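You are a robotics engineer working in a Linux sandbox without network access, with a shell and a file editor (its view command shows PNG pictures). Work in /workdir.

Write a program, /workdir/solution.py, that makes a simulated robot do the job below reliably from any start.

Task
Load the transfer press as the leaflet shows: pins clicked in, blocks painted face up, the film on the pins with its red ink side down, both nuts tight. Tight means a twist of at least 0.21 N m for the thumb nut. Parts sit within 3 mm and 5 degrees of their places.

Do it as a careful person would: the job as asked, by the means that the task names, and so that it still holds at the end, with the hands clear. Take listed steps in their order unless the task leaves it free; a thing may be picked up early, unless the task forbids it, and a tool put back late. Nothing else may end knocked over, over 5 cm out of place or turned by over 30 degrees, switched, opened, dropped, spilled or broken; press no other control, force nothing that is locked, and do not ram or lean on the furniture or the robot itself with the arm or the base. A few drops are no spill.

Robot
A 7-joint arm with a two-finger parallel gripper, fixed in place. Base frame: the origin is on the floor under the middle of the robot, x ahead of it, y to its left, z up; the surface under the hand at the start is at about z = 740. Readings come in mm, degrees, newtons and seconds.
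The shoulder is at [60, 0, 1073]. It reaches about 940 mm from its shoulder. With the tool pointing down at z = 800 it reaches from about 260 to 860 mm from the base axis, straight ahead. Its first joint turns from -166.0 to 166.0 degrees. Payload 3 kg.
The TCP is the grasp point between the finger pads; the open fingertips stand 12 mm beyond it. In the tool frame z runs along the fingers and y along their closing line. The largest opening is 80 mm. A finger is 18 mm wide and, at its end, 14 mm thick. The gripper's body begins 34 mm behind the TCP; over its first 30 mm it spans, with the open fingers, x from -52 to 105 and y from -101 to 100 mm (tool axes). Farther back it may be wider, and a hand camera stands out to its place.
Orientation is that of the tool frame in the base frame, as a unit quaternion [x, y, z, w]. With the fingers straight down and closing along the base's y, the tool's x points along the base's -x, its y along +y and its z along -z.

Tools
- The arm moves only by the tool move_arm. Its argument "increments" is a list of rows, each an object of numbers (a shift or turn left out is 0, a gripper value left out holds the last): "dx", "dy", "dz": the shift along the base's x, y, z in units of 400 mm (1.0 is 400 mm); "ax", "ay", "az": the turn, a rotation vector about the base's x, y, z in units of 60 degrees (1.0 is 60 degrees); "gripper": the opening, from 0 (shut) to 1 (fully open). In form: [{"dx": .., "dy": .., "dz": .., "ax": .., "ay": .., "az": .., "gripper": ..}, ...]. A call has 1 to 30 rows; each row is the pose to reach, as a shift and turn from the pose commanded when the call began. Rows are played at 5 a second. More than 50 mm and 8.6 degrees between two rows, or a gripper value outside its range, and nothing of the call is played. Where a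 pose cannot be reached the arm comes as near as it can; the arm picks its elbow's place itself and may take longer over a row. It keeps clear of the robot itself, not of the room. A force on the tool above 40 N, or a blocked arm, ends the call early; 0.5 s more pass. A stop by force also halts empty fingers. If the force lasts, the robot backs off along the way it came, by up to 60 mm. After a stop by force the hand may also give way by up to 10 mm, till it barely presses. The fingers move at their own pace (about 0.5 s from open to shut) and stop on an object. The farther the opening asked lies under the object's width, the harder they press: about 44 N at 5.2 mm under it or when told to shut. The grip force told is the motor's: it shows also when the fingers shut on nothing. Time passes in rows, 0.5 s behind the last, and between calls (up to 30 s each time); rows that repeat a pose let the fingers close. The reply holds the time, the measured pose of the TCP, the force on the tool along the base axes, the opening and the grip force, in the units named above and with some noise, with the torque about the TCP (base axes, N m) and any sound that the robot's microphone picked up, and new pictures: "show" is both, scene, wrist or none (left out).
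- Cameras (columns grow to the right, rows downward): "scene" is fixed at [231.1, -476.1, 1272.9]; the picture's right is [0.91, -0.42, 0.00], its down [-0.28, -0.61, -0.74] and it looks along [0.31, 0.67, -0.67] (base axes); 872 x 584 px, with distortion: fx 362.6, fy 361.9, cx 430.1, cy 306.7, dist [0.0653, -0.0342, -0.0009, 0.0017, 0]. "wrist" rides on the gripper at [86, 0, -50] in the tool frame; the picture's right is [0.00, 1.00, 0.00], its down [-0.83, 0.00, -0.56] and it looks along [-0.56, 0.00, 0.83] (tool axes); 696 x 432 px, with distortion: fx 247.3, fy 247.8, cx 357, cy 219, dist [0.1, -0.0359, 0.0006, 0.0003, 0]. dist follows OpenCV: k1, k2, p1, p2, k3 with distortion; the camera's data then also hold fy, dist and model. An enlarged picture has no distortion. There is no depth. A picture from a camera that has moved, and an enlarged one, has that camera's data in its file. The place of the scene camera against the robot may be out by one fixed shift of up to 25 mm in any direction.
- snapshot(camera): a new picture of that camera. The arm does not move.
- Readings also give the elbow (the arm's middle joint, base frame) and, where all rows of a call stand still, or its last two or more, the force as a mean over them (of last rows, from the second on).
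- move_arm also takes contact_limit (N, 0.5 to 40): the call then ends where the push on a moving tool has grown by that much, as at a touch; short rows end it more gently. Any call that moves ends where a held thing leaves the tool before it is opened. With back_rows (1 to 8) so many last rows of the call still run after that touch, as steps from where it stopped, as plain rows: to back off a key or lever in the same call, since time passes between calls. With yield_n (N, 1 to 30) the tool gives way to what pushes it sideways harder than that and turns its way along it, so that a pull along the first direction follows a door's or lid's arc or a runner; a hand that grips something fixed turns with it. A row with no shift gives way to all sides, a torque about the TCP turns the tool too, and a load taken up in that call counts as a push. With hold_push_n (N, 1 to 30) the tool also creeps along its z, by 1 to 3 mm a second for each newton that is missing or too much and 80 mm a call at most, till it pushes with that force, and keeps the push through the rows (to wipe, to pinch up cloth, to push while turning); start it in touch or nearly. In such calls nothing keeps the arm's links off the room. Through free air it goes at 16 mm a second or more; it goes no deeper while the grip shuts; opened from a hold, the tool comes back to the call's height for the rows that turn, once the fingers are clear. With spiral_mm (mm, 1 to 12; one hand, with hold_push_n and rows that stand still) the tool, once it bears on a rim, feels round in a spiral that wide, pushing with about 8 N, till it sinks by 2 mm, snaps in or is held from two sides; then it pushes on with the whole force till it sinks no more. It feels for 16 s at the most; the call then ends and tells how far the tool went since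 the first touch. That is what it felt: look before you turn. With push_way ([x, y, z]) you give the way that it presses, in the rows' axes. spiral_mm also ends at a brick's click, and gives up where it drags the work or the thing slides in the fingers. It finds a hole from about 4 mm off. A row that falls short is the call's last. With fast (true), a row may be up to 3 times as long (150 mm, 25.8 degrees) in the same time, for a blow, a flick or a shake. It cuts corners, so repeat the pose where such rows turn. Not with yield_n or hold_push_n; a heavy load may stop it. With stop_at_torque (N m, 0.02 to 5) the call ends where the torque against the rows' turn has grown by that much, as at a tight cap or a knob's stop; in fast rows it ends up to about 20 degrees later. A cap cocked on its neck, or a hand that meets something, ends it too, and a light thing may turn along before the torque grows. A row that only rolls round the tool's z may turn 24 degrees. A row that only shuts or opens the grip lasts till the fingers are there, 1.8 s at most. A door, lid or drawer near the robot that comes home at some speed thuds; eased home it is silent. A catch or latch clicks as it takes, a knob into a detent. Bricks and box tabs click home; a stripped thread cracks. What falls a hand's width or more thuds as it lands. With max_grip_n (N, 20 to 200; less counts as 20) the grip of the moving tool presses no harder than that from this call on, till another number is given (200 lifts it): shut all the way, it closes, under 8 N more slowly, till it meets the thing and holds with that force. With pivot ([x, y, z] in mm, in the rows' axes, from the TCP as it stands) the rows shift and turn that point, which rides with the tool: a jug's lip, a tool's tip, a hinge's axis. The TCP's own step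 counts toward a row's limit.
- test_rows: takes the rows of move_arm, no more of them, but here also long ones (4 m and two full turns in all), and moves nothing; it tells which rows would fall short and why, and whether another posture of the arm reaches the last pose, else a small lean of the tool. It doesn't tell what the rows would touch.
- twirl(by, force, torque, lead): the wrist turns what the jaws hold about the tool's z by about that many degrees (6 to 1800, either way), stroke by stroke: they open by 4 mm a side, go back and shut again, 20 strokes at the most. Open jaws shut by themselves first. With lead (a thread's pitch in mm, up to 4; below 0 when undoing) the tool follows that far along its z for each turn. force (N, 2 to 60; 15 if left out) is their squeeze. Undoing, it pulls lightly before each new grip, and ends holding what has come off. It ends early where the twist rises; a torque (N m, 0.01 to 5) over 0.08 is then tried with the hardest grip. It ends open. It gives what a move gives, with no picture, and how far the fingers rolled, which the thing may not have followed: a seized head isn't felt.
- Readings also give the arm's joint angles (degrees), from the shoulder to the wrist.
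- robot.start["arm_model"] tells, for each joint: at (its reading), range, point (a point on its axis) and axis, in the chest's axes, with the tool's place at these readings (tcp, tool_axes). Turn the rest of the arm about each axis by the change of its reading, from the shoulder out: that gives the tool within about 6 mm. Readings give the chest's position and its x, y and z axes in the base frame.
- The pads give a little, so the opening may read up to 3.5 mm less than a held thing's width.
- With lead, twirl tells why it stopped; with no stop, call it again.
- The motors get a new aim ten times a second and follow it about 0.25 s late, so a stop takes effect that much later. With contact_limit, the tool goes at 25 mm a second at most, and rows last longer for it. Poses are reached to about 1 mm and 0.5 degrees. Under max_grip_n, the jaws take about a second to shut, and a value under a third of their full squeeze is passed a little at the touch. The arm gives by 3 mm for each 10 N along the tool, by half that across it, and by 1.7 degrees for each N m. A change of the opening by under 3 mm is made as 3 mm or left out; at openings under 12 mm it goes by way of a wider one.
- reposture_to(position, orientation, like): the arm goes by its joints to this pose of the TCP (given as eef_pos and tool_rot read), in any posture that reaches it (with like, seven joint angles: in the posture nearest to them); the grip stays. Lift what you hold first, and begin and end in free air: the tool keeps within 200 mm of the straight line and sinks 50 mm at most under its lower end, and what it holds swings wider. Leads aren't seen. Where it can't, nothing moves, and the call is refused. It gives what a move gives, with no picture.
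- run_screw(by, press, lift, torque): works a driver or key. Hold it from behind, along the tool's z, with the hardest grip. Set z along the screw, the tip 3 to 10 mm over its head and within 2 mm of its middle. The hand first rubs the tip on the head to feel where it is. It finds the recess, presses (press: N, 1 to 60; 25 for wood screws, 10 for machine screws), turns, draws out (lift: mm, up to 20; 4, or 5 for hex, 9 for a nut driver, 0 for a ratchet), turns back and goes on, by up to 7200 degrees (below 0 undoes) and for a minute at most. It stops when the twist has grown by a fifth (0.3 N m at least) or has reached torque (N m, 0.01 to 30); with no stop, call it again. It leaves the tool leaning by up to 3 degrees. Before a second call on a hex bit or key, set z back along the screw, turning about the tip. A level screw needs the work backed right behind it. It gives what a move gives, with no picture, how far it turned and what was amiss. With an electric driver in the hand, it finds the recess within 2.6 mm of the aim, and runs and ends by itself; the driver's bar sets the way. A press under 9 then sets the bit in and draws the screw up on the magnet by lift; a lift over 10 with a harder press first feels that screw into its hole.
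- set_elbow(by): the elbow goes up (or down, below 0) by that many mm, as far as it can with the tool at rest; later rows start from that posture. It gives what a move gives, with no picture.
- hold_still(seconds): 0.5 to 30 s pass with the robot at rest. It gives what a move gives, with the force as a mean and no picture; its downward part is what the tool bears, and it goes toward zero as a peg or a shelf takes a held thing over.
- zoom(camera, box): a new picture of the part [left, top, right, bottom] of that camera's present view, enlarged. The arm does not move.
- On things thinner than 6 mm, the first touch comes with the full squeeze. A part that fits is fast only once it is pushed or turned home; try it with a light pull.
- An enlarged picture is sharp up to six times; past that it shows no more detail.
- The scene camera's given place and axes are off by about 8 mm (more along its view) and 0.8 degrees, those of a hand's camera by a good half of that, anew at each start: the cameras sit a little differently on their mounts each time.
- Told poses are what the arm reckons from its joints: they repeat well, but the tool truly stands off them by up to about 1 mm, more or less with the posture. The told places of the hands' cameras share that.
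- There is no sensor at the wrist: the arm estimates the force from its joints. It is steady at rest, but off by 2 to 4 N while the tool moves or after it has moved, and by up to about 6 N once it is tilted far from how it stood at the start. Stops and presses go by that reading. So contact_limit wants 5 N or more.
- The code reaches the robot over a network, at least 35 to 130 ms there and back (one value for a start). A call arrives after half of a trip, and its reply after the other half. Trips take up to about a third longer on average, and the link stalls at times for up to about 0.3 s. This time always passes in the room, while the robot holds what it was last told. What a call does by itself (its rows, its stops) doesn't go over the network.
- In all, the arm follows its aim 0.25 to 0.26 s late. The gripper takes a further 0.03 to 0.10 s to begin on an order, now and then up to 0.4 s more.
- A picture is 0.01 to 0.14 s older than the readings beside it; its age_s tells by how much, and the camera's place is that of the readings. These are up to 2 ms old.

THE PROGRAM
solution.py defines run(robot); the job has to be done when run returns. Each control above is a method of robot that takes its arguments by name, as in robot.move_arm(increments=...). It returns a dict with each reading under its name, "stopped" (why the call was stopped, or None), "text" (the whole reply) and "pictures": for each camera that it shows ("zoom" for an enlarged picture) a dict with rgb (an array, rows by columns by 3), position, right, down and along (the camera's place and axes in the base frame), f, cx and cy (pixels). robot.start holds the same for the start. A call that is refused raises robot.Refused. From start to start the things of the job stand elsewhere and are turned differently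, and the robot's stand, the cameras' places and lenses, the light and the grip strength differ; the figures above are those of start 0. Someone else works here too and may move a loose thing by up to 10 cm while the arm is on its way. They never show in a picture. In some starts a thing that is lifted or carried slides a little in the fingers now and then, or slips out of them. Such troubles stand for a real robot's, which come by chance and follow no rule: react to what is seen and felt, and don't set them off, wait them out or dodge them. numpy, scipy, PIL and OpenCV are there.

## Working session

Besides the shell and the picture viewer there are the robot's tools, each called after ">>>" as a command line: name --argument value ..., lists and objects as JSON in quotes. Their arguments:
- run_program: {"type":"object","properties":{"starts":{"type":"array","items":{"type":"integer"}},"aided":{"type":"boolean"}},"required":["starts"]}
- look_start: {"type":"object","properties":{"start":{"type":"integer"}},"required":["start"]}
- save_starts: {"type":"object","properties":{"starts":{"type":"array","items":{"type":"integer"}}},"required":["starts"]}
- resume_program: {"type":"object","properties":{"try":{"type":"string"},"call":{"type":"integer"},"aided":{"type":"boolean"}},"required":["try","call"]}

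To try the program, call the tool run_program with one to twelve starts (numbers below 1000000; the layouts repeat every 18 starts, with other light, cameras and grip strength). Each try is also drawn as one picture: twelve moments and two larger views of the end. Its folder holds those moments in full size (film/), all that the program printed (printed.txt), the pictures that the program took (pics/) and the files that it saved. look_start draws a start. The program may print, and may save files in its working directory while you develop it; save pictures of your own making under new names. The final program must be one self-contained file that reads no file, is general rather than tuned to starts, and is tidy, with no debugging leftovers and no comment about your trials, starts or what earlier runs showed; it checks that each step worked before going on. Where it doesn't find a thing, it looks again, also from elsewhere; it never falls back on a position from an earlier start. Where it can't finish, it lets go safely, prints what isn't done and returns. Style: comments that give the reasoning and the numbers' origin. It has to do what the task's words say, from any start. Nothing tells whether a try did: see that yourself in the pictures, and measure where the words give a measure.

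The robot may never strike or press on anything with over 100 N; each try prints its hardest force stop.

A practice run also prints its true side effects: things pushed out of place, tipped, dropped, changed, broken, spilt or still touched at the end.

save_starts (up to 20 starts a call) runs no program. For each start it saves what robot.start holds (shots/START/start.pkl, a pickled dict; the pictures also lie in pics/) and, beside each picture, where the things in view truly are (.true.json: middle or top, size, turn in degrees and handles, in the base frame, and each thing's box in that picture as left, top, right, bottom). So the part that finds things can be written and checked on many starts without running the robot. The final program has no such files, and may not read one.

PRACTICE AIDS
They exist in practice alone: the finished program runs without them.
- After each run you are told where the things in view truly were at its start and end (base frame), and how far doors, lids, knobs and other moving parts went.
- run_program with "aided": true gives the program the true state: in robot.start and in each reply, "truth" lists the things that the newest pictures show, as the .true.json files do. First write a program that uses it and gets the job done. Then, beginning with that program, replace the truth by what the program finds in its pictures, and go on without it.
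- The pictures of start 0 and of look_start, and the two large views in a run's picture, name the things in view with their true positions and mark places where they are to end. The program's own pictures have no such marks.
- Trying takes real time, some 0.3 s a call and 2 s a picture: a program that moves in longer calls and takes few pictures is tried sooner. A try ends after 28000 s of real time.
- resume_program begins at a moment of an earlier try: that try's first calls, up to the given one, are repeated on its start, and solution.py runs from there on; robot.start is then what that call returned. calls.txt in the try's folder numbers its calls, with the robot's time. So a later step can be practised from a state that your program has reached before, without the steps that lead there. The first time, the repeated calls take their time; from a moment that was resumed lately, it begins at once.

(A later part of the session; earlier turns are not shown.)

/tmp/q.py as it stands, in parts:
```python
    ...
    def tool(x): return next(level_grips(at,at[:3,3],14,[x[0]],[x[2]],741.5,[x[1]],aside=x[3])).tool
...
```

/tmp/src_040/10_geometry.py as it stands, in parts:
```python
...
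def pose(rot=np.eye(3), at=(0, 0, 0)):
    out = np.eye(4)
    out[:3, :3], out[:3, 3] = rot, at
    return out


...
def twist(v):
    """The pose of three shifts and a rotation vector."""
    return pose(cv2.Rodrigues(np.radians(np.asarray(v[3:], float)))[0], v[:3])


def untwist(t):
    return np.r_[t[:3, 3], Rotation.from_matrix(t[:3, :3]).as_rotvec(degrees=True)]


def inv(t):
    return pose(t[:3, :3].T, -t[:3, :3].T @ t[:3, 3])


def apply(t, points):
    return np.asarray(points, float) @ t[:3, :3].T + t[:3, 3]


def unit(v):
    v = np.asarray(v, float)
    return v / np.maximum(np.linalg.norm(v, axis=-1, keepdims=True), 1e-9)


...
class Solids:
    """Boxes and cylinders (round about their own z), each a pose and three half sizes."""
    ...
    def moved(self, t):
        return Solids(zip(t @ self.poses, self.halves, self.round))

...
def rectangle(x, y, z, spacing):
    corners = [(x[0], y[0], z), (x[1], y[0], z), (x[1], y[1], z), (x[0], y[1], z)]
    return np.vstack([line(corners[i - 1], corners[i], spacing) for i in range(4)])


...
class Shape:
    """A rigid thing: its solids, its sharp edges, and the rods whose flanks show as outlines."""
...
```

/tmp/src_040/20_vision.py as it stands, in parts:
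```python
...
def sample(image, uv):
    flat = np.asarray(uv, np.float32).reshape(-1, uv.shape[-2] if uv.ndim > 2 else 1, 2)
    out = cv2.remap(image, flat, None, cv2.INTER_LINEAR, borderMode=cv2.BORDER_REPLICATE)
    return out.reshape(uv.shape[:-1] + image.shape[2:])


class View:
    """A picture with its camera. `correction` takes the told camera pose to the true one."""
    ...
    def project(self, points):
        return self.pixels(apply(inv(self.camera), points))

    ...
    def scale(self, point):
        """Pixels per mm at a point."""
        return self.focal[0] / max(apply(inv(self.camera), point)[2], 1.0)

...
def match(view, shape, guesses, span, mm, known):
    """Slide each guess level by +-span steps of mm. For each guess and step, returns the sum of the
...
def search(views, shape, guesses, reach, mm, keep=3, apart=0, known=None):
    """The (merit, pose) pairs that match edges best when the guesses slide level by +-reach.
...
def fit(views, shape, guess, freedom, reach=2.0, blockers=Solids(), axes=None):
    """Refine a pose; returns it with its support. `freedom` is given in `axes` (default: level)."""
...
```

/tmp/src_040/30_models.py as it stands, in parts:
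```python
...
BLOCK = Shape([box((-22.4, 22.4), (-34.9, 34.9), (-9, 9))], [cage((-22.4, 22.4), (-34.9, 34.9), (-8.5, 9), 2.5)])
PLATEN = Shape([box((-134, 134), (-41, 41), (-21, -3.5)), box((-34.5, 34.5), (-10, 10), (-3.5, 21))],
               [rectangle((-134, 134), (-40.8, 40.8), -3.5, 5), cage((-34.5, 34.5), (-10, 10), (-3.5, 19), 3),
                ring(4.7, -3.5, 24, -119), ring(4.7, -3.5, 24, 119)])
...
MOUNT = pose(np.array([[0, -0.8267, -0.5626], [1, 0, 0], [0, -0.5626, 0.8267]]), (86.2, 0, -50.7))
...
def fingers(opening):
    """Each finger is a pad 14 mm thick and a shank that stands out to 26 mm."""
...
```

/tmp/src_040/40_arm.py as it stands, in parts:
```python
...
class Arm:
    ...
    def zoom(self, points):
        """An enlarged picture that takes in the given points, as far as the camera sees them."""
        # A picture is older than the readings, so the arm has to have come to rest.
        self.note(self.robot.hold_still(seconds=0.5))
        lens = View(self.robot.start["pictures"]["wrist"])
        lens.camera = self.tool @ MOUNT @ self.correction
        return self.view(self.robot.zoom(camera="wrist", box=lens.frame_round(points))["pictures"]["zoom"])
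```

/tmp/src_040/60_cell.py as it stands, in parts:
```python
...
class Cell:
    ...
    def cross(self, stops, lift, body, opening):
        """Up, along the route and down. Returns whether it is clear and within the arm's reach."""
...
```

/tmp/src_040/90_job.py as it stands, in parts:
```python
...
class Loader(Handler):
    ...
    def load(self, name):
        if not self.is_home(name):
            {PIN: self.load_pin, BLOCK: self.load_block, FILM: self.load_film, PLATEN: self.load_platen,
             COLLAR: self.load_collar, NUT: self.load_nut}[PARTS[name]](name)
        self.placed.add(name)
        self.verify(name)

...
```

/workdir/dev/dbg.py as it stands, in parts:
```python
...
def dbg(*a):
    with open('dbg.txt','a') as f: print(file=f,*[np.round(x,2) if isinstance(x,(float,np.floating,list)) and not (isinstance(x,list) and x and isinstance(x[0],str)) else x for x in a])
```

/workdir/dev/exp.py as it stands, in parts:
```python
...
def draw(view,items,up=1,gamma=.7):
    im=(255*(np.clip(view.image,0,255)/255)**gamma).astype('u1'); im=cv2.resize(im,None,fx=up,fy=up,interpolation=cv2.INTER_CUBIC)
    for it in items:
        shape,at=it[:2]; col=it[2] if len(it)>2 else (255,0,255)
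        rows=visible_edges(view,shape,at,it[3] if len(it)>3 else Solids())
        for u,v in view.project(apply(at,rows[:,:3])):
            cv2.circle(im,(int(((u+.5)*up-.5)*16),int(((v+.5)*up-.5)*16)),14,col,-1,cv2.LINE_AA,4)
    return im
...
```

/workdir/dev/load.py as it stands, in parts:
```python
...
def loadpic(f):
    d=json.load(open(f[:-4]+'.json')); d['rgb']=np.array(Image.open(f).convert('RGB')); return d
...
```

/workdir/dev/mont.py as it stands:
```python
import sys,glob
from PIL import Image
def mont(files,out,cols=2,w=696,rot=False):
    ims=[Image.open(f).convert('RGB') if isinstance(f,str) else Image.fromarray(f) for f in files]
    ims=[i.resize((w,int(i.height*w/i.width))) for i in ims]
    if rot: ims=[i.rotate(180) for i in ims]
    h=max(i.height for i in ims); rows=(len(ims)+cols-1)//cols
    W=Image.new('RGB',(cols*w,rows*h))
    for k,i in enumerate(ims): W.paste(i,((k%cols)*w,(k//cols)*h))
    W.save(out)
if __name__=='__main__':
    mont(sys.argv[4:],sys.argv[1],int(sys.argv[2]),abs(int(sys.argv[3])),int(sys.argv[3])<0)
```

```bash
cd /workdir; grep -A1 -E '^held platen' runs/040_start96/dbg.txt | grep pic | tr '\n' ' '; grep -A1 -E '^held blue' runs/040_start92/dbg.txt | grep pic | tr '\n' ' '; cat src/20_vision.py
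```

```text
   pic 51    pic 52    pic 53    pic 54    pic 57    pic 44    pic 45    pic 46    pic 47    pic 50 

# ---------------------------------------------------------------------------------------------
# Seeing. Things are found by matching the edges of their models, which no light changes;
# colour only says where to look and which thing it is.
# ---------------------------------------------------------------------------------------------

def sample(image, uv):
    flat = np.asarray(uv, np.float32).reshape(-1, uv.shape[-2] if uv.ndim > 2 else 1, 2)
    out = cv2.remap(image, flat, None, cv2.INTER_LINEAR, borderMode=cv2.BORDER_REPLICATE)
    return out.reshape(uv.shape[:-1] + image.shape[2:])


class View:
    """A picture with its camera. `correction` takes the told camera pose to the true one."""

    def __init__(self, picture, correction=np.eye(4), blockers=Solids()):
        axes = np.c_[picture["right"], picture["down"], picture["along"]]
        self.told = pose(Rotation.from_matrix(axes).as_matrix(), picture["position"])
        self.camera = self.told @ correction
        self.focal = np.array([picture["f"], picture.get("fy", picture["f"])])
        self.centre = np.array([picture["cx"], picture["cy"]]) - 0.5
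        self.dist = np.asarray(picture.get("dist", np.zeros(5)), float)
        self.image = cv2.GaussianBlur(np.asarray(picture["rgb"], np.float32), (0, 0), 0.8)
        self.size = np.array(self.image.shape[1::-1])
        self.blockers = blockers
        self.tool = self.subject = None      # the hand's pose, and the patch that it was looking at
        self.before = None                   # an earlier view from the same place

    @property
    def eye(self):
        return self.camera[:3, 3]

    def pixels(self, local):
        """Pixels of points in the camera's frame; far outside the picture if they are behind it."""
        x, y = np.moveaxis(local[..., :2] / np.maximum(local[..., 2:], 1e-3), -1, 0)
        k1, k2, p1, p2, _ = self.dist
        # The lens polynomial folds back beyond the picture's corners, so it is held there.
        r2 = np.minimum(x * x + y * y, 2.6)
        gain = 1 + k1 * r2 + k2 * r2 * r2
        bent = np.stack([x * gain + 2 * p1 * x * y + p2 * (r2 + 2 * x * x),
                         y * gain + 2 * p2 * x * y + p1 * (r2 + 2 * y * y)], -1)
        return np.clip(bent * self.focal + self.centre, -1e4, 1e4)

    def project(self, points):
        return self.pixels(apply(inv(self.camera), points))

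    def inside(self, uv, margin=2):
        return ((uv >= margin) & (uv <= self.size - 1 - margin)).all(-1)

    def frame_round(self, points):
        """The box of pixels that takes in the points; enlarged pictures are sharp up to six times."""
        uv = np.clip(self.project(points), 0, self.size)
        half = np.maximum((uv.max(0) - uv.min(0)) / 2, self.size / 12)
        middle = np.clip((uv.max(0) + uv.min(0)) / 2, half, self.size - half)
        return [int(v) for v in (*middle - half, *middle + half)]

    def sees(self, points):
        return self.inside(self.project(points)) & ~self.blockers.hide(points, self.eye)

    def colours(self, points):
        return sample(self.image, self.project(points)[:, None])[self.sees(points), 0]

    def scale(self, point):
        """Pixels per mm at a point."""
        return self.focal[0] / max(apply(inv(self.camera), point)[2], 1.0)

    def plan(self, frame, half, mm):
        """The picture laid onto the x-y plane of `frame`, +-half wide; where it is valid; its points."""
        xs, ys = (np.arange(-int(h / mm), int(h / mm) + 1) * mm for h in half)
        grid = apply(frame, np.stack([*np.meshgrid(xs, ys), np.zeros((len(ys), len(xs)))], -1))
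        uv = self.project(grid)
        coarser = self.scale(frame[:3, 3]) * mm
        image = cv2.GaussianBlur(self.image, (0, 0), min(coarser, 8) / 2.5) if coarser > 1.5 else self.image
        return sample(image, uv), self.inside(uv), grid

    def at_height(self, points, z):
        """Where the lines of sight through the points are at height z."""
        rays = points - self.eye
        return self.eye + rays * (z - self.eye[2]) / rays[..., 2:]

    def bare(self, grid, floor, known):
        """Where a plan shows nothing but that floor and what may lie on it, as far as is known."""
        coarse = self.at_height(grid[::3, ::3], floor + 1)
        points = coarse.reshape(-1, 3)
        bare = known.hide(points - 2 * Z, points) & ~(known + self.blockers).hide(points, self.eye)
        bare = cv2.resize(bare.reshape(coarse.shape[:2]).astype(np.float32), grid.shape[1::-1])
        return cv2.erode(bare, np.ones((3, 3), np.uint8)) > 0.99

    def edges(self, frame, half, mm, floor, known):
        """A plan's edge maps, where they are valid, and its points. With `known`, only the bare
        floor is valid; with an earlier view, only the edges that are new count."""
        image, valid, grid = self.plan(frame, half, mm)
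        if known:
            valid &= self.bare(grid, floor, known)
        if not self.before:
            return edge_maps(image, valid), valid, grid
        earlier, covered, _ = self.before.plan(frame, half, mm)
        valid &= covered
        return [np.maximum(new - cv2.dilate(old, np.ones((3, 3), np.uint8)), 0)
                for new, old in zip(edge_maps(image, valid), edge_maps(earlier, valid))], valid, grid


# A step in colour of a twentieth of the brightness per pixel counts as half an edge.
HALF_EDGE = 0.05
DIRECTIONS = 12


def edge_maps(image, valid):
    """For each direction, how clearly an edge with that normal passes by each pixel (0 to 1)."""
    dx, dy = (cv2.Sobel(image, cv2.CV_32F, *order, scale=1 / 8) for order in ((1, 0), (0, 1)))
    xx, xy, yy = (dx * dx).mean(2), (dx * dy).mean(2), (dy * dy).mean(2)
    level = cv2.GaussianBlur(image.mean(2), (0, 0), 2) + 25
    valid = cv2.erode(valid.astype(np.uint8), np.ones((3, 3), np.uint8))
    maps = []
    for a in np.arange(DIRECTIONS) * np.pi / DIRECTIONS:
        across = np.cos(a) ** 2 * xx + np.sin(2 * a) * xy + np.sin(a) ** 2 * yy
        along = np.maximum(xx + yy - across, 0)
        step = np.maximum(np.sqrt(np.maximum(across, 0)) - 1.5 * np.sqrt(along), 0) / level
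        maps.append(cv2.GaussianBlur((valid * step / (step + HALF_EDGE)).astype(np.float32), (0, 0), 0.7))
    return maps


def match(view, shape, guesses, span, mm, known):
    """Slide each guess level by +-span steps of mm. For each guess and step, returns the sum of the
    edges under its outline, and how many of the outline's samples are in sight."""
    outlines = []
    for guess in guesses:
        rows = shape.outline(guess, view.eye)
        rows = rows[::1 + len(rows) // 110]
        outlines.append(apply(guess, [rows[:, :3], rows[:, :3] + 0.2 * rows[:, 3:]]))
    middle = np.r_[guesses[0][:2, 3], np.median(np.concatenate([o[0, :, 2] for o in outlines]))]
    outlines = [(view.at_height(o, middle[2]) - middle)[..., :2] / mm for o in outlines]
    margin = int(min(max(np.abs(o).max(initial=0) for o in outlines), 400)) + 2
    maps, valid, _ = view.edges(shift(*middle), ((span + margin) * mm + 1e-6,) * 2, mm,
                                lowest(shape.solids.moved(guesses[0])), known)
    size = 2 * span + 1
    edges, sighted = np.zeros((2, len(guesses), size, size), np.float32)
    for i, (points, ahead) in enumerate(outlines):
        normals = np.arctan2(*(ahead - points).T[::-1]) + np.pi / 2
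        bins = np.round(normals / np.pi * DIRECTIONS).astype(int) % DIRECTIONS
        for j, ((u, v), k) in enumerate(zip(np.round(points).astype(int).clip(-margin, margin) + margin, bins)):
            edges[i] += maps[k][v:v + size, u:u + size]
            if j % 7 == 0:
                sighted[i] += valid[v:v + size, u:u + size]
        sighted[i] *= len(points) / max(1, np.ceil(len(points) / 7))
    return edges, sighted


def search(views, shape, guesses, reach, mm, keep=3, apart=0, known=None):
    """The (merit, pose) pairs that match edges best when the guesses slide level by +-reach.

    They are different guesses, or with `apart` places at least that far from one another."""
    span, gap = int(reach / mm), int(apart / mm)
    edges, sighted = sum(np.array(match(view, shape, guesses, span, mm, known)) for view in views)
    # A glimpse of a few samples proves little, hence the extra count below the line.
    merits = edges / (sighted + 25)
    found = []
    for _ in range(keep):
        i, v, u = np.unravel_index(merits.argmax(), merits.shape)
        found.append((merits[i, v, u], shift((u - span) * mm, (v - span) * mm) @ guesses[i]))
        merits[np.s_[:, max(0, v - gap):v + gap, max(0, u - gap):u + gap] if apart else i] = 0
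    return found


def seek_edges(view, points, tangents, reach):
    """Look across each model edge, +-reach pixels, for the picture's edge.

    Returns the pixel found, the edge's normal there, and how clear the edge is (0 to 1)."""
    uv = view.project(points)
    along = unit(view.project(points + 0.2 * tangents) - uv)
    normal = along[:, ::-1] * (1, -1)
    offsets = np.arange(-np.ceil(reach) - 2, np.ceil(reach) + 2.1, 0.5)
    strips = [sample(view.image, (uv + side * along)[:, None] + offsets[:, None] * normal[:, None])
              for side in (-2, 0, 2)]
    profile = sum(strips) / 3
    level = cv2.blur(profile.mean(2), (9, 1))[:, 2:-2] + 25
    step = np.sqrt(((profile[:, 4:] - profile[:, :-4]) ** 2).mean(2)) / 2
    sideways = np.sqrt(((strips[2] - strips[0])[:, 2:-2] ** 2).mean(2)) / 4
    offsets = offsets[2:-2]
    clear = np.maximum(step - sideways, 0) / level
    clear = clear / (clear + HALF_EDGE / 2)
    peak = (step[:, 1:-1] >= step[:, :-2]) & (step[:, 1:-1] > step[:, 2:])
    merit = clear[:, 1:-1] * peak * np.exp(-(offsets[1:-1] / reach) ** 2)
    rows, k = np.arange(len(uv)), merit.argmax(1) + 1
    before, top, after = step[rows, k - 1], step[rows, k], step[rows, k + 1]
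    offset = offsets[k] + 0.25 * np.clip((after - before) / np.maximum(2 * top - before - after, 1e-6), -1, 1)
    return uv + offset[:, None] * normal, normal, clear[rows, k] * (merit.max(1) > 0)


def visible_edges(view, shape, at, blockers):
    rows = shape.outline(at, view.eye, blockers + view.blockers)
    return rows[view.inside(view.project(apply(at, rows[:, :3])), 4)]


def adjust(views, shape, model, freedom, reach, blockers=Solids(), rounds=7):
    """Find the parameters that lay a shape's edges onto those in the pictures.

    model(x) gives the thing's pose and each view's camera pose. `freedom` is how far each
    parameter may be expected to stray from zero; `reach` is the first search width in mm.
    Returns the parameters and their standard errors."""
    freedom = np.asarray(freedom, float)
    free = np.flatnonzero(freedom)
    x, error = np.zeros(len(freedom)), freedom.copy()
    for k in range(rounds):
        at, cameras = model(x)
        matches = []
        for i, (view, camera) in enumerate(zip(views, cameras)):
            view.camera = camera
            rows = visible_edges(view, shape, at, blockers)
            if len(rows):
                width = np.clip(reach * view.scale(at[:3, 3]) * 0.6 ** k, 1.5, 40)
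                found = seek_edges(view, apply(at, rows[:, :3]), rows[:, 3:] @ at[:3, :3].T, width)
                matches.append((i, rows[:, :3], *found, np.full(len(rows), width)))
        if not matches:
            break

        def misses(values):
            at, cameras = model(values)
            return np.concatenate([((views[i].pixels(apply(inv(cameras[i]) @ at, points)) - uv) * normal).sum(1)
                                   for i, points, uv, normal, _, _ in matches])

        clear, width = (np.concatenate([m[j] for m in matches]) for j in (4, 5))
        miss = misses(x)
        slopes = np.stack([(misses(x + 0.01 * np.eye(len(x))[j]) - miss) / 0.01 for j in free], 1)
        move = np.zeros(len(free))
        for tighten in (0.7, 0.5, 0.35):
            # Neighbouring samples share their errors, so each is trusted to two pixels only.
            weight = clear ** 2 / (1 + ((miss + slopes @ move) / (tighten * width)) ** 2) ** 2 / 4
            normal_matrix = slopes.T @ (slopes * weight[:, None]) + np.diag(freedom[free] ** -2)
            move = -np.linalg.solve(normal_matrix, slopes.T @ (weight * miss) + x[free] / freedom[free] ** 2)
        x[free] += move
        error[free] = np.sqrt(np.diag(np.linalg.inv(normal_matrix)))
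    for view, camera in zip(views, model(x)[1]):
        view.camera = camera
    return x, error


def support(views, shape, at, blockers=Solids()):
    """The share of a thing's visible edges that the pictures bear out, within 1.5 pixels or 0.4 mm."""
    marks = []
    for view in views:
        rows = visible_edges(view, shape, at, blockers)
        if len(rows):
            points = apply(at, rows[:, :3])
            slack = max(1.5, 0.4 * view.scale(at[:3, 3]))
            uv, _, clear = seek_edges(view, points, rows[:, 3:] @ at[:3, :3].T, 1.3 * slack)
            miss = np.linalg.norm(uv - view.project(points), axis=1)
            marks.append(np.clip(2 * clear - 0.3, 0, 1) * np.exp(-(miss / slack) ** 4))
    marks = np.concatenate(marks) if marks else np.zeros(0)
    # A handful of samples proves nothing, hence the extra count below the line.
    return marks.sum() / (len(marks) + 5)


def fit(views, shape, guess, freedom, reach=2.0, blockers=Solids(), axes=None):
    """Refine a pose; returns it with its support. `freedom` is given in `axes` (default: level)."""
    frame = pose(np.eye(3) if axes is None else axes[:3, :3], guess[:3, 3])
    cameras = [view.camera for view in views]

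    def model(x):
        return frame @ twist(x) @ inv(frame) @ guess, cameras

    at = model(adjust(views, shape, model, freedom, reach, blockers)[0])[0]
    return at, support(views, shape, at, blockers)


def best_fit(views, shape, guesses, *settings, enough=0.85):
    """The best fit from several guesses; the likeliest come first, and a good fit ends the search."""
    best = (guesses[0], 0.0)
    for guess in guesses:
        if best[1] < enough:
            best = max(best, fit(views, shape, guess, *settings), key=lambda f: f[1])
    return best
```

```bash
cd /workdir; python3 dev/mont.py /tmp/m.png 2 700 runs/040_start96/h51.jpg runs/040_start96/h53.jpg runs/040_start92/h44.jpg runs/040_start92/h50.jpg
```

```text
(no output)
```

View /tmp/m.png

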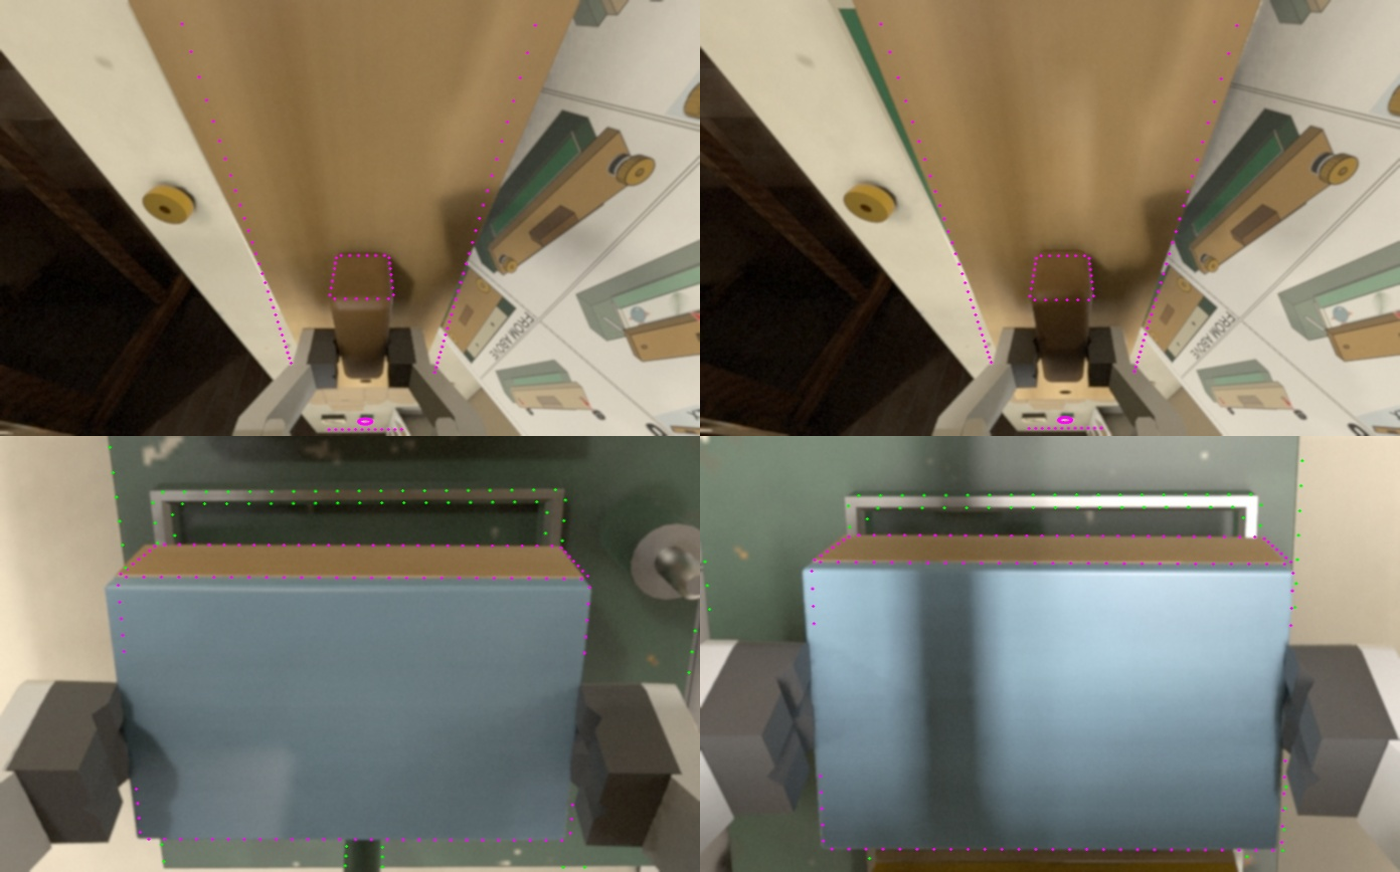

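```bash
cd /workdir; for d in runs/040_start*; do grep -E '^pick .* block|^held .* block|^left|^DONE load .* block' $d/dbg.txt | sed 's/[][]/ /g; s/  */ /g' | awk '/^pick/{o=$NF; if(o=="rough")o=$(NF-1); h=0} /^held/{if(!h)printf "%s o%s s%s t%s dx%s dz%s", $2,o,$4,$7,$9,$11; h=1; l=0} /^left/{if(h==1){printf " L%s; ", $2; h=2}}'; echo; done; sed -n '/^class Shape/,/^def corners/p' src/10_geometry.py; grep -n -A12 '^def cage' src/10_geometry.py
```

```text
white o80 s0.9 t0.36 dx-0.52 dz0.09 L4.04; yellow o55.8 s0.87 t0.01 dx0.17 dz-0.34 L0.2; blue o55.8 s0.91 t0.11 dx-0.31 dz0.03 L-0.18; 
white o80 s0.72 t-0.46 dx-0.11 dz0.19 L0.06; yellow o55.8 s0.8 t0.06 dx0. dz0.12 L-0.08; blue o80 s0.79 t-0.26 dx-0.04 dz0.22 L-0.35; 
white o80 s0.82 t0.51 dx-0.06 dz-0.09 L0.41; yellow o55.8 s0.93 t0.11 dx0.27 dz-0.19 L-0.09; blue o80 s0.89 t0.59 dx0.16 dz-0.41 L0.3; 
white o80 s0.75 t-0.88 dx-0.69 dz0.16 L-0.46; yellow o80 s0.93 t0.52 dx-0.04 dz-0.17 L0.52; blue o80 s0.78 t0.01 dx-0.22 dz-0.65 L0.08; 
white o80 s0.85 t0.44 dx-0.66 dz-0.22 L0.27; yellow o55.8 s0.83 t0.11 dx-0.26 dz-0.53 L0.14; blue o80 s0.85 t0.08 dx-0.09 dz0.16 L-0.02; 
white o80 s0.86 t0.34 dx-0.98 dz-0.28 L0.18; yellow o80 s0.92 t0.52 dx-1.12 dz-0.2 L4.86;  L0.41; blue o80 s0.88 t0.58 dx-0.59 dz0.05 L-0.05; 
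white o80 s0.85 t0.38 dx-0.19 dz0.11 L0.43; yellow o55.8 s0.87 t0.2 dx-0.09 dz-0.4 L0.36; blue o80 s0.84 t0.53 dx0.35 dz-0.31 L0.27; 
white o80 s0.79 t-0.15 dx0.49 dz-0.01 L-0.22; yellow o80 s0.91 t0.65 dx-0.66 dz-0.4 L3.73; blue o80 s0.72 t-4.19 dx-1.4 dz0.87 L3.42;  L3.32;  L2.95; blue o80 s0.77 t-3.24 dx-0.94 dz0.05 L0.3; 
white o80 s0.75 t-0.46 dx0.35 dz0.15 L0.11; yellow o55.8 s0.87 t-0. dx-0.57 dz-0.29 L0.06; blue o55.8 s0.86 t0.12 dx-0.76 dz0.18blue o80 s0.83 t0.04 dx-0.18 dz-0.04 L-0.18; 
white o80 s0.72 t-0.41 dx0.17 dz-0.45 L0.02; yellow o55.8 s0.86 t0.4 dx0.08 dz-0.43 L-0.18; blue o55.8 s0.84 t0.91 dx-0.53 dz-0.55 L-0.21; 
white o80 s0.86 t0.14 dx-0.12 dz0.22 L3.92; yellow o55.8 s0.87 t0.14 dx-0.12 dz-0.6 L3.97; blue o55.8 s0.91 t0.14 dx-0.38 dz-0.37 L0.03; 
white o80 s0.84 t0.59 dx-0.4 dz-0.18 L3.8; yellow o55.8 s0.8 t0.25 dx0.23 dz-0.27 L0.33; blue o55.8 s0.85 t-2.26 dx-0.28 dz0.55 L-0.14; 
class Shape:
    """A rigid thing: its solids, its sharp edges, and the rods whose flanks show as outlines."""

    def __init__(self, solids, edges=(), flanks=(), spacing=1.0):
        self.solids = Solids(solids)
        self.edges = np.vstack(edges) if len(edges) else np.zeros((0, 6))
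        self.flanks, self.spacing = flanks, spacing
        self.radius = np.linalg.norm(self.edges[:, :3], axis=1).max(initial=0)

    def outline(self, at, eye, blockers=Solids()):
        """The edge samples that the eye sees of this thing at pose `at`, in the thing's frame."""
        local_eye = apply(inv(at), eye)
        rows = [self.edges]
        for t, half, _ in self.flanks:
            towards = local_eye - t[:3, 3]
            spread = np.degrees(np.arccos(min(1.0, half[0] / max(np.hypot(*towards[:2]), 1e-6))))
            for side in (-1, 1):
                foot = t[:3, 3] + half[0] * turn(Z, heading(towards) + side * spread)[:3, 0]
                rows.append(line(foot - half[2] * Z, foot + half[2] * Z, self.spacing))
        rows = np.vstack(rows)
        rows = rows[~self.solids.hide(rows[:, :3], local_eye)]
        return rows[~blockers.hide(apply(at, rows[:, :3]), eye)]
183:def cage(x, y, z, spacing):
184-    """The twelve edges of a box."""
185-    posts = [line((i, j, z[0]), (i, j, z[1]), spacing) for i in x for j in y]
186-    return np.vstack([rectangle(x, y, z[0], spacing), rectangle(x, y, z[1], spacing), *posts])
187-
188-
189-def ring(radius, z, count, x=0.0, y=0.0):
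190-    a = np.linspace(0, 2 * np.pi, count, endpoint=False)
191-    c, s = np.cos(a), np.sin(a)
192-    return np.c_[x + radius * c, y + radius * s, z + 0 * a, -s, c, 0 * a]
193-
194-
195-class Shape:
```

```bash
cd /workdir; cat src/55_parts.py; ls runs/040_start92/pics | head -8; ls runs/040_start92/pics | wc -l; cat dev/load.py | head -40
```

```text
# ---------------------------------------------------------------------------------------------
# Finding the loose parts.
# ---------------------------------------------------------------------------------------------

def lowest(solids):
    return (solids.poses[:, 2, 3] - solids.extent(np.tile(Z, (len(solids.round), 1, 1)))[:, 0]).min()


def near(solids, point, reach):
    gaps = solids.gaps(Solids([rod(1, (point[2] - 1, point[2] + 1), *point[:2])]))
    return Solids(itertools.compress(solids, gaps < reach))


def lay(shape, at, floor):
    """The pose raised or lowered until the thing just touches the height `floor`."""
    return shift(z=floor - lowest(shape.solids.moved(at))) @ at


def tilt(at):
    return angle_between(at[:3, 2], Z)


def rests(shape, *ways):
    """Poses of a thing on a floor at z = 0; each way is a tilt and the headings to try."""
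    return shape, [lay(shape, turn(Z, yaw) @ turn(Y, tip), 0) for tip, yaws in ways for yaw in yaws]


SMALL = (PIN, COLLAR, NUT)
# The ways that things lie, the usual ones first. Discs also stand on their rim or lean on a neighbour.
RESTS = [rests(COLLAR, (0, [0])), rests(NUT, (0, [0]), (180, [0])), rests(PIN, (90, range(0, 360, 5))),
         rests(NUT, (35, range(0, 360, 15))), rests(COLLAR, (90, range(0, 180, 6))),
         rests(NUT, (90, range(0, 360, 8)), (145, range(0, 360, 15))), rests(COLLAR, (35, range(0, 360, 20))),
         *(rests(shape, (0, range(0, 180, 2))) for shape in (BLOCK, PLATEN, BOARD, HOLDER))]


def floor_at(solids, point):
    """The height of the highest broad and level top under a point; 0 beyond the bench."""
    local = np.einsum("sji,sj->si", solids.poses[:, :3, :3], point - solids.poses[:, :3, 3])
    halves = solids.halves[:, :2]
    under = (np.abs(local[:, :2]) < halves).all(1) & (halves.min(1) > 20) & (solids.poses[:, 2, 2] > 0.999)
    return round((solids.poses[under, 2, 3] + solids.halves[under, 2]).max(initial=0), 1)


def clashes(shape, at, known):
    """Whether a thing would be inside another. The solids have no holes, so pegs and studs are left out."""
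    mine, others = (Solids(solid for solid in solids if not solid[2] or solid[1][0] > 5)
                    for solids in (shape.solids.moved(at), known))
    return mine.gaps(others).min() < -3.5


def fits_in(shape, at, known):
    """Whether a thing could lie there: on a floor, and not inside anything else."""
    return abs(lowest(shape.solids.moved(at)) - floor_at(known, at[:3, 3])) < 3 and not clashes(shape, at, known)


def floors_near(known, place, reach):
    """The floors at the bench's height or above it; none is higher than the loaded press."""
    floors = {floor_at(known, point) for point in patch(shift(*place), reach)}
    return {floor for floor in floors if BENCH_Z - 1 < floor < BENCH_Z + 85}


def come_to_rest(views, shape, at, blockers, reach):
    """Fit a thing that touches a floor. Within 12 degrees of lying square, it does lie square."""
    floor = lowest(shape.solids.moved(at))
    if abs(tilt(at) - 90 * round(tilt(at) / 90)) > 12:
        at = lay(shape, fit(views, shape, at, (3, 3, 0.5, 10, 10, 10), reach, blockers)[0], floor)
    square = 90 * round(tilt(at) / 90)
    if abs(tilt(at) - square) > 12:
        return fit(views, shape, at, (3, 3, 0.7, 5, 5, 5), reach / 2, blockers)
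    axis = (turn(Z, heading(at[:3, 2])) @ turn(Y, square))[:3, 2]
    at = lay(shape, pose((swing(at[:3, 2], axis) @ at)[:3, :3], at[:3, 3]), floor)
    return fit(views, shape, at, (3, 3, 0.3, 0, 0, 5), reach, blockers)


def verdict(views, shape, at, known):
    """The support of a pose in several views. They disagree by up to 1 mm, so each may shift it a little."""
    shares = [len(visible_edges(view, shape, at, known)) + 1 for view in views]
    return np.average([fit([view], shape, at, (0.6, 0.6, 0, 0, 0, 1), 1.2, known)[1] for view in views], weights=shares)


def polish(views, shape, at, known):
    """The best pose, with its support, close to a rough one."""
    mm, step = (0.3, 1.5) if shape in SMALL else (0.7, 0.5)
    found = []
    # A pin's pegs differ by 2 mm in thickness only, so it is tried both ways round.
    for flip in (0, 180) if shape is PIN else (0,):
        guesses = [about(at[:3, 3], turn(Z, flip + step * k)) @ at for k in range(-3, 4)]
        rest, score = come_to_rest(views, shape, search(views, shape, guesses, 8 * mm, mm, 1)[0][1], known, 2.5 * mm)
        found.append((rest, verdict(views, shape, rest, known) if len(views) > 1 else score))
    return max(found, key=lambda f: f[1])


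Sighting = collections.namedtuple("Sighting", "support shape at")


def identify(views, place, reach, shapes, known):
    """The best Sighting of one of the shapes within `reach` of a place on a floor."""
    best = Sighting(0, None, None)
    for shape, ways in RESTS:
        if shape in shapes and best.support < 0.8:
            # A thing that lies beside a higher floor may seem to be on it, and the other way round.
            floors = floors_near(known, place, 10) if shape in SMALL else {BENCH_Z}
            rough = [found for floor in floors for found in search(
                views, shape, [shift(*place[:2], floor) @ way for way in ways], reach,
                0.5 if shape in SMALL else 1.2, min(len(ways), 4))]
            for _, at in sorted(rough, key=lambda f: -f[0])[:4]:
                at, score = polish(views, shape, at, known)
                if score > best.support and fits_in(shape, at, known):
                    best = Sighting(score, shape, at)
                if best.support > 0.8:
                    break
    return best


def identify_fallen(views, guess, reach, shape, known):
    """The best Sighting of a thing that may have come to lie anyhow, at or near a guessed pose.
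    It takes two views at least."""
    # With 30 pixels to the thing's radius, these steps leave its outline two pixels off at most.
    mm, place = max(0.7, shape.radius / 30), guess[:3, 3]
    tips = [turn(Y, tip) for tip in range(0, 181, 15)] if shape in SMALL else [
        turn(axis, tip) for axis in (X, Y) for tip in range(-90, 91, 15)]
    ways = [turn(Z, yaw) @ way for way in (lay(shape, tip, 0) for tip in tips) for yaw in range(0, 360, 6)]
    rough = (at for floor in floors_near(known, place, shape.radius)
             for _, at in search(views, shape, [shift(*place[:2], floor) @ way for way in ways], reach, mm, 8))
    best, bearers = Sighting(0, None, None), Solids(solid for solid in known if solid[0][2, 2] > 0.999)
    for start in itertools.chain([guess], rough):
        # A pin's pegs are nearly alike, so it is tried both ways round.
        for at in (start, start @ turn(Y, 180)) if shape is PIN else (start,):
            for width in (4 * mm, 2 * mm):
                at = fit(views, shape, at, (width, width, 2 * width, 8, 8, 5), width, known)[0]
            # It has to lie on something level; the highest such place is on the studs.
            if (shape.solids.moved(at).gaps(bearers).min() < 4 and at[2, 3] < BENCH_Z + 125
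                    and not clashes(shape, at, known)):
                best = max(best, Sighting(verdict(views, shape, at, known), shape, at), key=lambda s: s.support)
        if best.support > 0.8:
            break
    return best


def best_views(views, points, known, count):
    """The views that show most of the points, and show them largest."""
    shares = [(view.sees(points) & ~known.hide(points, view.eye)).mean() for view in views]
    order = np.argsort([-share ** 2 * view.scale(points[0]) for share, view in zip(shares, views)])
    return [views[i] for i in order[:count] if shares[i] > 0.3]


def lumps(views, frame, half, floors, known, radius=NUT.radius):
    """Places in a patch where edges crowd that nothing known accounts for, as (density, place),
    the densest first. `radius` is that of the thing sought."""
    found, mm = [], max(1.3, radius / 30)
    size = int(radius / mm) + 1
    disc = cv2.getStructuringElement(cv2.MORPH_ELLIPSE, (2 * size + 1,) * 2).astype(np.float32)
    for floor in floors:
        edges = seen = 0
        for view in views:
            maps, valid, grid = view.edges(shift(z=floor + 8 - frame[2, 3]) @ frame, half, mm, floor, known)
            # Squared, since stains and soft shadows have many faint edges.
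            edges, seen = edges + np.square(maps), seen + valid
        seen = cv2.filter2D(seen.astype(np.float32), -1, disc) + 0.3 * disc.sum()
        edges = np.array([np.maximum(cv2.filter2D(e, -1, disc), 0) / seen for e in edges])
        # Edges that run at right angles to one another count most: a mere line has none.
        density = (np.sqrt(edges * np.roll(edges, DIRECTIONS // 2, 0)) + edges / 2).mean(0) * size / 14
        for v, u in np.argwhere((density == cv2.dilate(density, disc.astype(np.uint8))) & (density > 0.004)):
            r = size * 2 // 3
            around = np.s_[max(0, v - r):v + r + 1, max(0, u - r):u + r + 1]
            weight = np.maximum(density[around] - density[v, u] / 2, 0)
            found.append((density[v, u], np.average(grid[around].reshape(-1, 3), 0, weight.ravel())))
    return sorted(found, key=lambda f: -f[0])


def landing(view, point, known):
    """Where the line of sight through a point comes within 8 mm of something under it."""
    points = np.array([view.at_height(point, z) for z in BENCH_Z + np.arange(100, 7, -2)])
    return points[np.r_[known.hide(points - 8 * Z, points)[:-1], True].argmax()]


def find_large(views, shape, tiles, reach, known, tries):
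    """Sightings of a large thing on the bench within `reach` of the tiles' middles, the best first."""
    ways = next(ways for kind, ways in RESTS if kind is shape)
    rough = []
    for tile in tiles:
        seeing = best_views(views, patch(shift(*tile), reach / 2, z=18), Solids(), 3)
        if seeing:
            rough += search(seeing, shape, [shift(*tile) @ way for way in ways], reach, 2.0, 4, 25, known)
    chosen = []
    for _, at in sorted(rough, key=lambda f: -f[0]):
        if len(chosen) < tries and fits_in(shape, at, known) and all(distance(at, other) > 6 for other in chosen):
            chosen.append(at)
    found = []
    for at in chosen:
        # Far-apart views disagree by a mm or two, so each one judges for itself.
        fits = [polish([view], shape, at, known) for view in best_views(views, apply(at, shape.edges[:, :3]), known, 2)]
        if fits:
            found.append(Sighting(np.mean([f[1] for f in fits]), shape, max(fits, key=lambda f: f[1])[0]))
    return sorted(found, key=lambda f: -f.support)


def tint(view, points):
    """The colour of a face as the logarithms of green and blue over red, which no shade changes."""
    colours = view.colours(points)
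    colour = np.median(colours, 0) + 5 if len(colours) else np.ones(3)
    return np.log(colour[1:] / colour[0])


def side_in_sight(view, at):
    """From 1 where the eye is square over a flat thing's top to -1 where it is square under it."""
    return unit(apply(inv(at), view.eye))[2]


def green_up(views, film):
    """The film's edges are the same both ways up, but its tab is green on top and red on the ink side."""
    view = max(views, key=lambda view: abs(side_in_sight(view, film)))
    green = tint(view, patch(film @ shift(y=-53), 90, 15))[0]
    return film if green * side_in_sight(view, film) > 0 else film @ turn(Y, 180)
000_scene.json
000_scene.png
000_wrist.json
000_wrist.png
002_zoom.json
002_zoom.png
007_zoom.json
007_zoom.png
312
import glob,sys,json,pickle
import numpy as np, cv2
from PIL import Image
np.set_printoptions(precision=2,suppress=True,linewidth=200)
sys.path.insert(0,'/workdir/dev')
from mont import mont
for _f in sorted(glob.glob('/workdir/src/*.py')): exec(compile(open(_f).read(),_f,'exec'))
def loadpic(f):
    d=json.load(open(f[:-4]+'.json')); d['rgb']=np.array(Image.open(f).convert('RGB')); return d
def draw(view,items,up=1,gamma=.7):
    im=(255*(np.clip(view.image,0,255)/255)**gamma).astype('u1'); im=cv2.resize(im,None,fx=up,fy=up,interpolation=cv2.INTER_CUBIC)
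    for it in items:
        shape,at=it[:2]; col=it[2] if len(it)>2 else (255,0,255)
        rows=visible_edges(view,shape,at,it[3] if len(it)>3 else Solids())
        for u,v in view.project(apply(at,rows[:,:3])):
            cv2.circle(im,(int(((u+.5)*up-.5)*16),int(((v+.5)*up-.5)*16)),14,col,-1,cv2.LINE_AA,4)
    return im
```

```bash
cd /workdir; cat > dev/heldset.py <<'EOF'
exec(open('/workdir/dev/load.py').read())
import re,os
def unrel(v):
    z=unit(np.array(v[4:7])); h=np.radians(v[3]); x=np.array([np.cos(h),np.sin(h),0.]); x[2]=-(x[:2]@z[:2])/z[2]; x=unit(x)
    return pose(np.c_[x,np.cross(z,x),z],v[:3])
out=[]
for d in sorted(glob.glob('/workdir/runs/040_*')+glob.glob('/workdir/runs/035_*')):
    L=open(d+'/dbg.txt').read().split('\n'); st=sorted(glob.glob(d+'/state_load_*block.pkl'))
    if not st: continue
    corr=pickle.load(open(st[0],'rb'))['corr']
    Z_=sorted(glob.glob(d+'/pics/*zoom.png')); th=None; hold=None
    for i,l in enumerate(L):
        m=re.match(r'pick (.* block|platen) \[(.*?)\] tool \[(.*?)\]',l)
        if m: a,t=([float(x) for x in m.group(k).split()] for k in (2,3)); hold=inv(unrel(t))@unrel(a); name=m.group(1); w=None
        elif l.startswith('pick'): hold=None
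        if hold is not None and l.strip().startswith('grip'): w=float(re.search(r' w ([0-9.]+)',l).group(1))
        if hold is not None and l.startswith('held'):
            n=int(L[i+1].split()[1]); im=cv2.imread(d+'/h%02d.jpg'%n)
            if th is None: th=np.array([255*(cv2.resize(cv2.imread(f),(24,16),interpolation=cv2.INTER_AREA)/255)**.7 for f in Z_])
            k=np.abs(th-cv2.resize(im,(24,16),interpolation=cv2.INTER_AREA)).mean((1,2,3)).argmin()
            out.append(dict(run=os.path.basename(d),name=name,hold=hold,w=w,pic=Z_[k],corr=corr,line=l)); hold=None
pickle.dump(out,open('/workdir/dev/heldset.pkl','wb')); print(len(out))
EOF
python3 dev/heldset.py; cat > dev/ht.py <<'EOF'
exec(open('/workdir/dev/load.py').read())
S=pickle.load(open('/workdir/dev/heldset.pkl','rb'))
def viewof(s):
    p=loadpic(s['pic']); tool=View(p).told@inv(MOUNT); v=View(p,s['corr'],(fingers(s['w']+1)+fingers(s['w']-1)).moved(tool)); v.tool=tool; return v
EOF
cat > /tmp/a.py <<'EOF'
exec(open('/workdir/dev/ht.py').read())
ims=[]
for s in [s for s in S if 'block' in s['name']][::7]+[s for s in S if s['run']=='040_start92' and 'blue' in s['name']]:
    v=viewof(s); at=v.tool@s['hold']; at=fit([v],BLOCK,at,(1,.4,.5,.3,.3,.5),2,Solids(),v.tool)[0]
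    e=apply(inv(at),v.eye); ax=0 if abs(e[0])>abs(e[1]) else 1; half=(22.4,34.9); o=1-ax
    zs=np.arange(12,-12,-.1); us=np.arange(-15,15,.1); P=np.zeros((len(zs),len(us),3)); P[...,ax]=np.sign(e[ax])*half[ax]; P[...,o]=us; P[...,2]=zs[:,None]
    im=sample(v.image,v.project(apply(at,P))); im=(255*(np.clip(im,0,255)/255)**.7).astype('u1')
    for z in (9,6,-9): im[int((12-z)*10),:40]=(255,0,0)
    ims.append(im)
ims=ims[:12]+[ims[0]*0]*(12-len(ims)); Image.fromarray(np.vstack([np.hstack(ims[k:k+4]) for k in (0,4,8)])).save('/tmp/m.png')
EOF
python3 /tmp/a.py
```

```text
97
```

View /tmp/m.png

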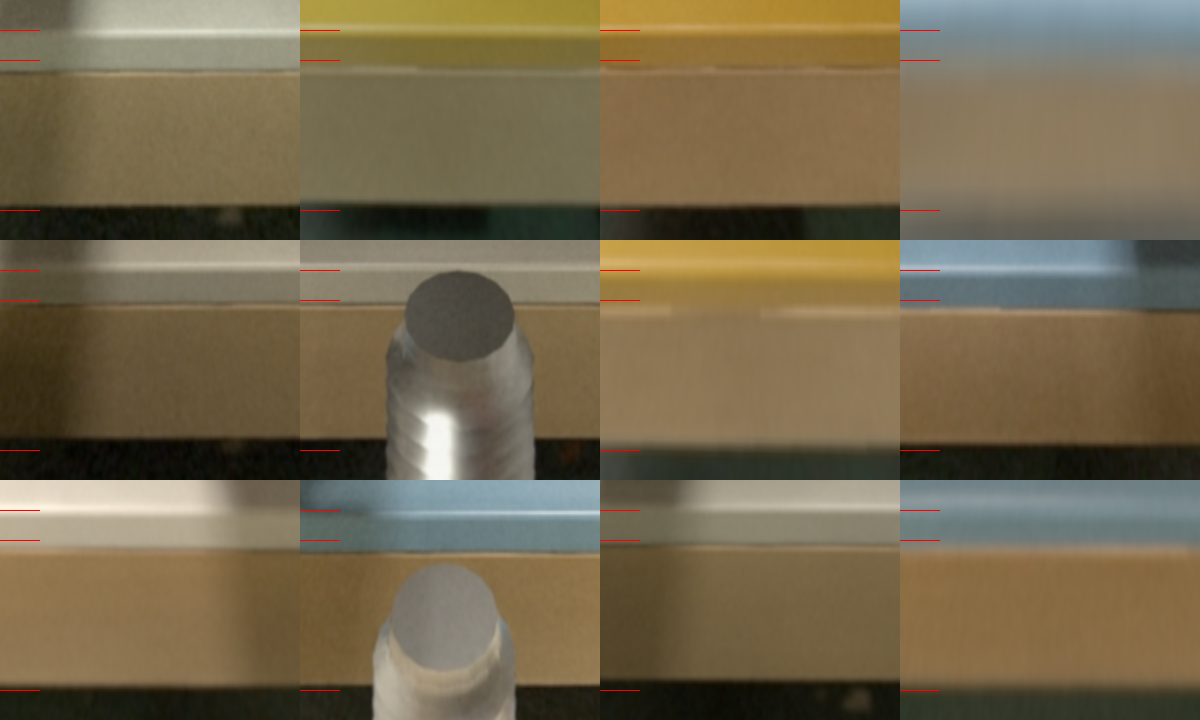

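```bash
cd /workdir; cat > /tmp/a.py <<'EOF'
exec(open('/workdir/dev/ht.py').read())
import time
B2=Shape(list(BLOCK.solids),[BLOCK.edges,rectangle((-22.4,22.4),(-34.9,34.9),5,2.5)])
def f(v,sh,hold,slide=(0,0,0)):
    at,sc=fit([v],sh,v.tool@twist((slide[0],0,slide[1],0,slide[2],0))@hold,(2,.4,2,.7,4,.7),2.,Solids(),v.tool)
    return sc,untwist(inv(v.tool)@at@inv(hold))[4],*(inv(v.tool)@at-hold)[[0,2],3]
R=[]
for s in S:
    v=viewof(s)
    if 'block' in s['name']:
        a,b=f(v,BLOCK,s['hold']),f(v,B2,s['hold']); R.append(a+b)
        if abs(a[1])>1.2 or abs(b[1])>1.2 or b[0]<.7: print(s['run'],s['name'],np.array(a),np.array(b))
    else:
        a=f(v,PLATEN,s['hold']); print(s['run'][4:],'platen',np.array(a),end='; ')
        if a[0]<.6:
            t=time.time(); r=sorted([f(v,PLATEN,s['hold'],sl)+sl for sl in itertools.product((-10,-5,0,5,10),(-5,0,5,10),(-20,-15,-10,-5,0,5,10,15,20))],reverse=True); print('\n',np.array(r[:8]),time.time()-t)
R=np.array(R); print('\n',np.median(R,0),1.5*np.median(np.abs(R-np.median(R,0)),0))
EOF
python3 /tmp/a.py
```

```text
start72 platen [ 0.71  0.12 -0.11  0.16]; start73 platen [ 0.89 -0.62  0.26 -0.93]; start74 platen [ 0.87  0.    0.35 -0.8 ]; start75 platen [ 0.75  0.17 -0.26  0.15]; 035_start76 blue block [ 0.85 -0.12  0.5  -1.44] [ 0.86  1.21  0.54 -1.89]
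start76 platen [ 0.75 -0.2  -0.13 -0.5 ]; start77 platen [ 0.75 -0.   -0.67  0.68]; start78 platen [ 0.7   0.21  0.13 -0.46]; start80 platen [ 0.91 -0.41 -0.83 -0.89]; start82 platen [ 0.7   0.27 -0.11 -0.74]; start83 platen [ 0.69 -0.27 -0.4  -0.08]; start84 platen [ 0.74 -0.03  0.13  0.21]; start85 platen [ 0.72  0.1  -1.16  0.51]; start86 platen [ 0.82 -0.41 -0.59 -0.31]; start87 platen [ 0.77  0.15 -0.01 -0.71]; start88 platen [ 0.79  0.11 -0.6  -0.26]; start89 platen [ 0.77 -0.36 -0.4  -0.32]; start90 platen [ 0.76  0.31 -0.33 -0.13]; start91 platen [ 0.72  0.03  0.1  -0.1 ]; 040_start92 blue block [ 0.72 -4.33 -1.79  0.35] [ 0.59 -4.34 -1.79  0.35]
040_start92 blue block [ 0.76 -2.86 -0.59 -0.16] [ 0.62 -2.86 -0.59 -0.17]
start92 platen [ 0.74 -0.28  0.55 -0.72]; start93 platen [ 0.72  0.48 -0.63 -0.53]; start94 platen [ 0.73  0.36  0.17 -0.22]; start95 platen [ 0.77  0.13  0.45 -0.46]; 040_start96 blue block [ 0.84 -2.   -0.29  0.33] [ 0.73 -2.   -0.29  0.33]
start96 platen [ 0.12  0.13 -0.14 -0.09]; 
 [[  0.78   0.95   0.84   9.93   0.    10.     0.  ]
 [  0.75   0.74   4.35   9.03   5.    10.     0.  ]
 [  0.66   0.9   -4.84  10.94  -5.    10.     0.  ]
 [  0.65   0.81  -9.7   11.75 -10.    10.     0.  ]
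 [  0.58   1.03   9.75   8.33  10.    10.     0.  ]
 [  0.54   1.41   6.11   9.21   5.    10.     5.  ]
 [  0.47   0.41  10.32   6.48  10.     5.     0.  ]
 [  0.43   2.56   0.98   8.88   0.    10.     5.  ]] 3.1603541374206543
start96 platen [ 0.72  0.57 -0.23 -0.57]; 
 [ 0.85  0.21 -0.28 -0.21  0.86  0.12 -0.31 -0.16] [0.04 0.33 0.59 0.45 0.06 0.44 0.48 0.46]
```

```bash
cd /workdir; cat > /tmp/a.py <<'EOF'
exec(open('/workdir/dev/ht.py').read())
B2=Shape(list(BLOCK.solids),[BLOCK.edges,rectangle((-22.4,22.4),(-34.9,34.9),5,2.5)])
ims=[]
for s in S:
    if s['run'] in('040_start92','040_start96') and 'blue' in s['name']:
        v=viewof(s); print(s['pic'],v.size,v.scale((v.tool@s['hold'])[:3,3])); ims.append(cv2.resize(draw(v,[(B2,v.tool@s['hold'])]),(800,500)))
Image.fromarray(np.vstack([np.hstack(ims[:2]),np.hstack([ims[2],ims[2]*0])])).save('/tmp/m.png')
EOF
python3 /tmp/a.py
```

```text
/workdir/runs/040_start92/pics/409_zoom.png [696 434] 5.969104235091338
/workdir/runs/040_start92/pics/488_zoom.png [696 434] 6.167965319003891
/workdir/runs/040_start96/pics/395_zoom.png [696 434] 4.626610584614787
```

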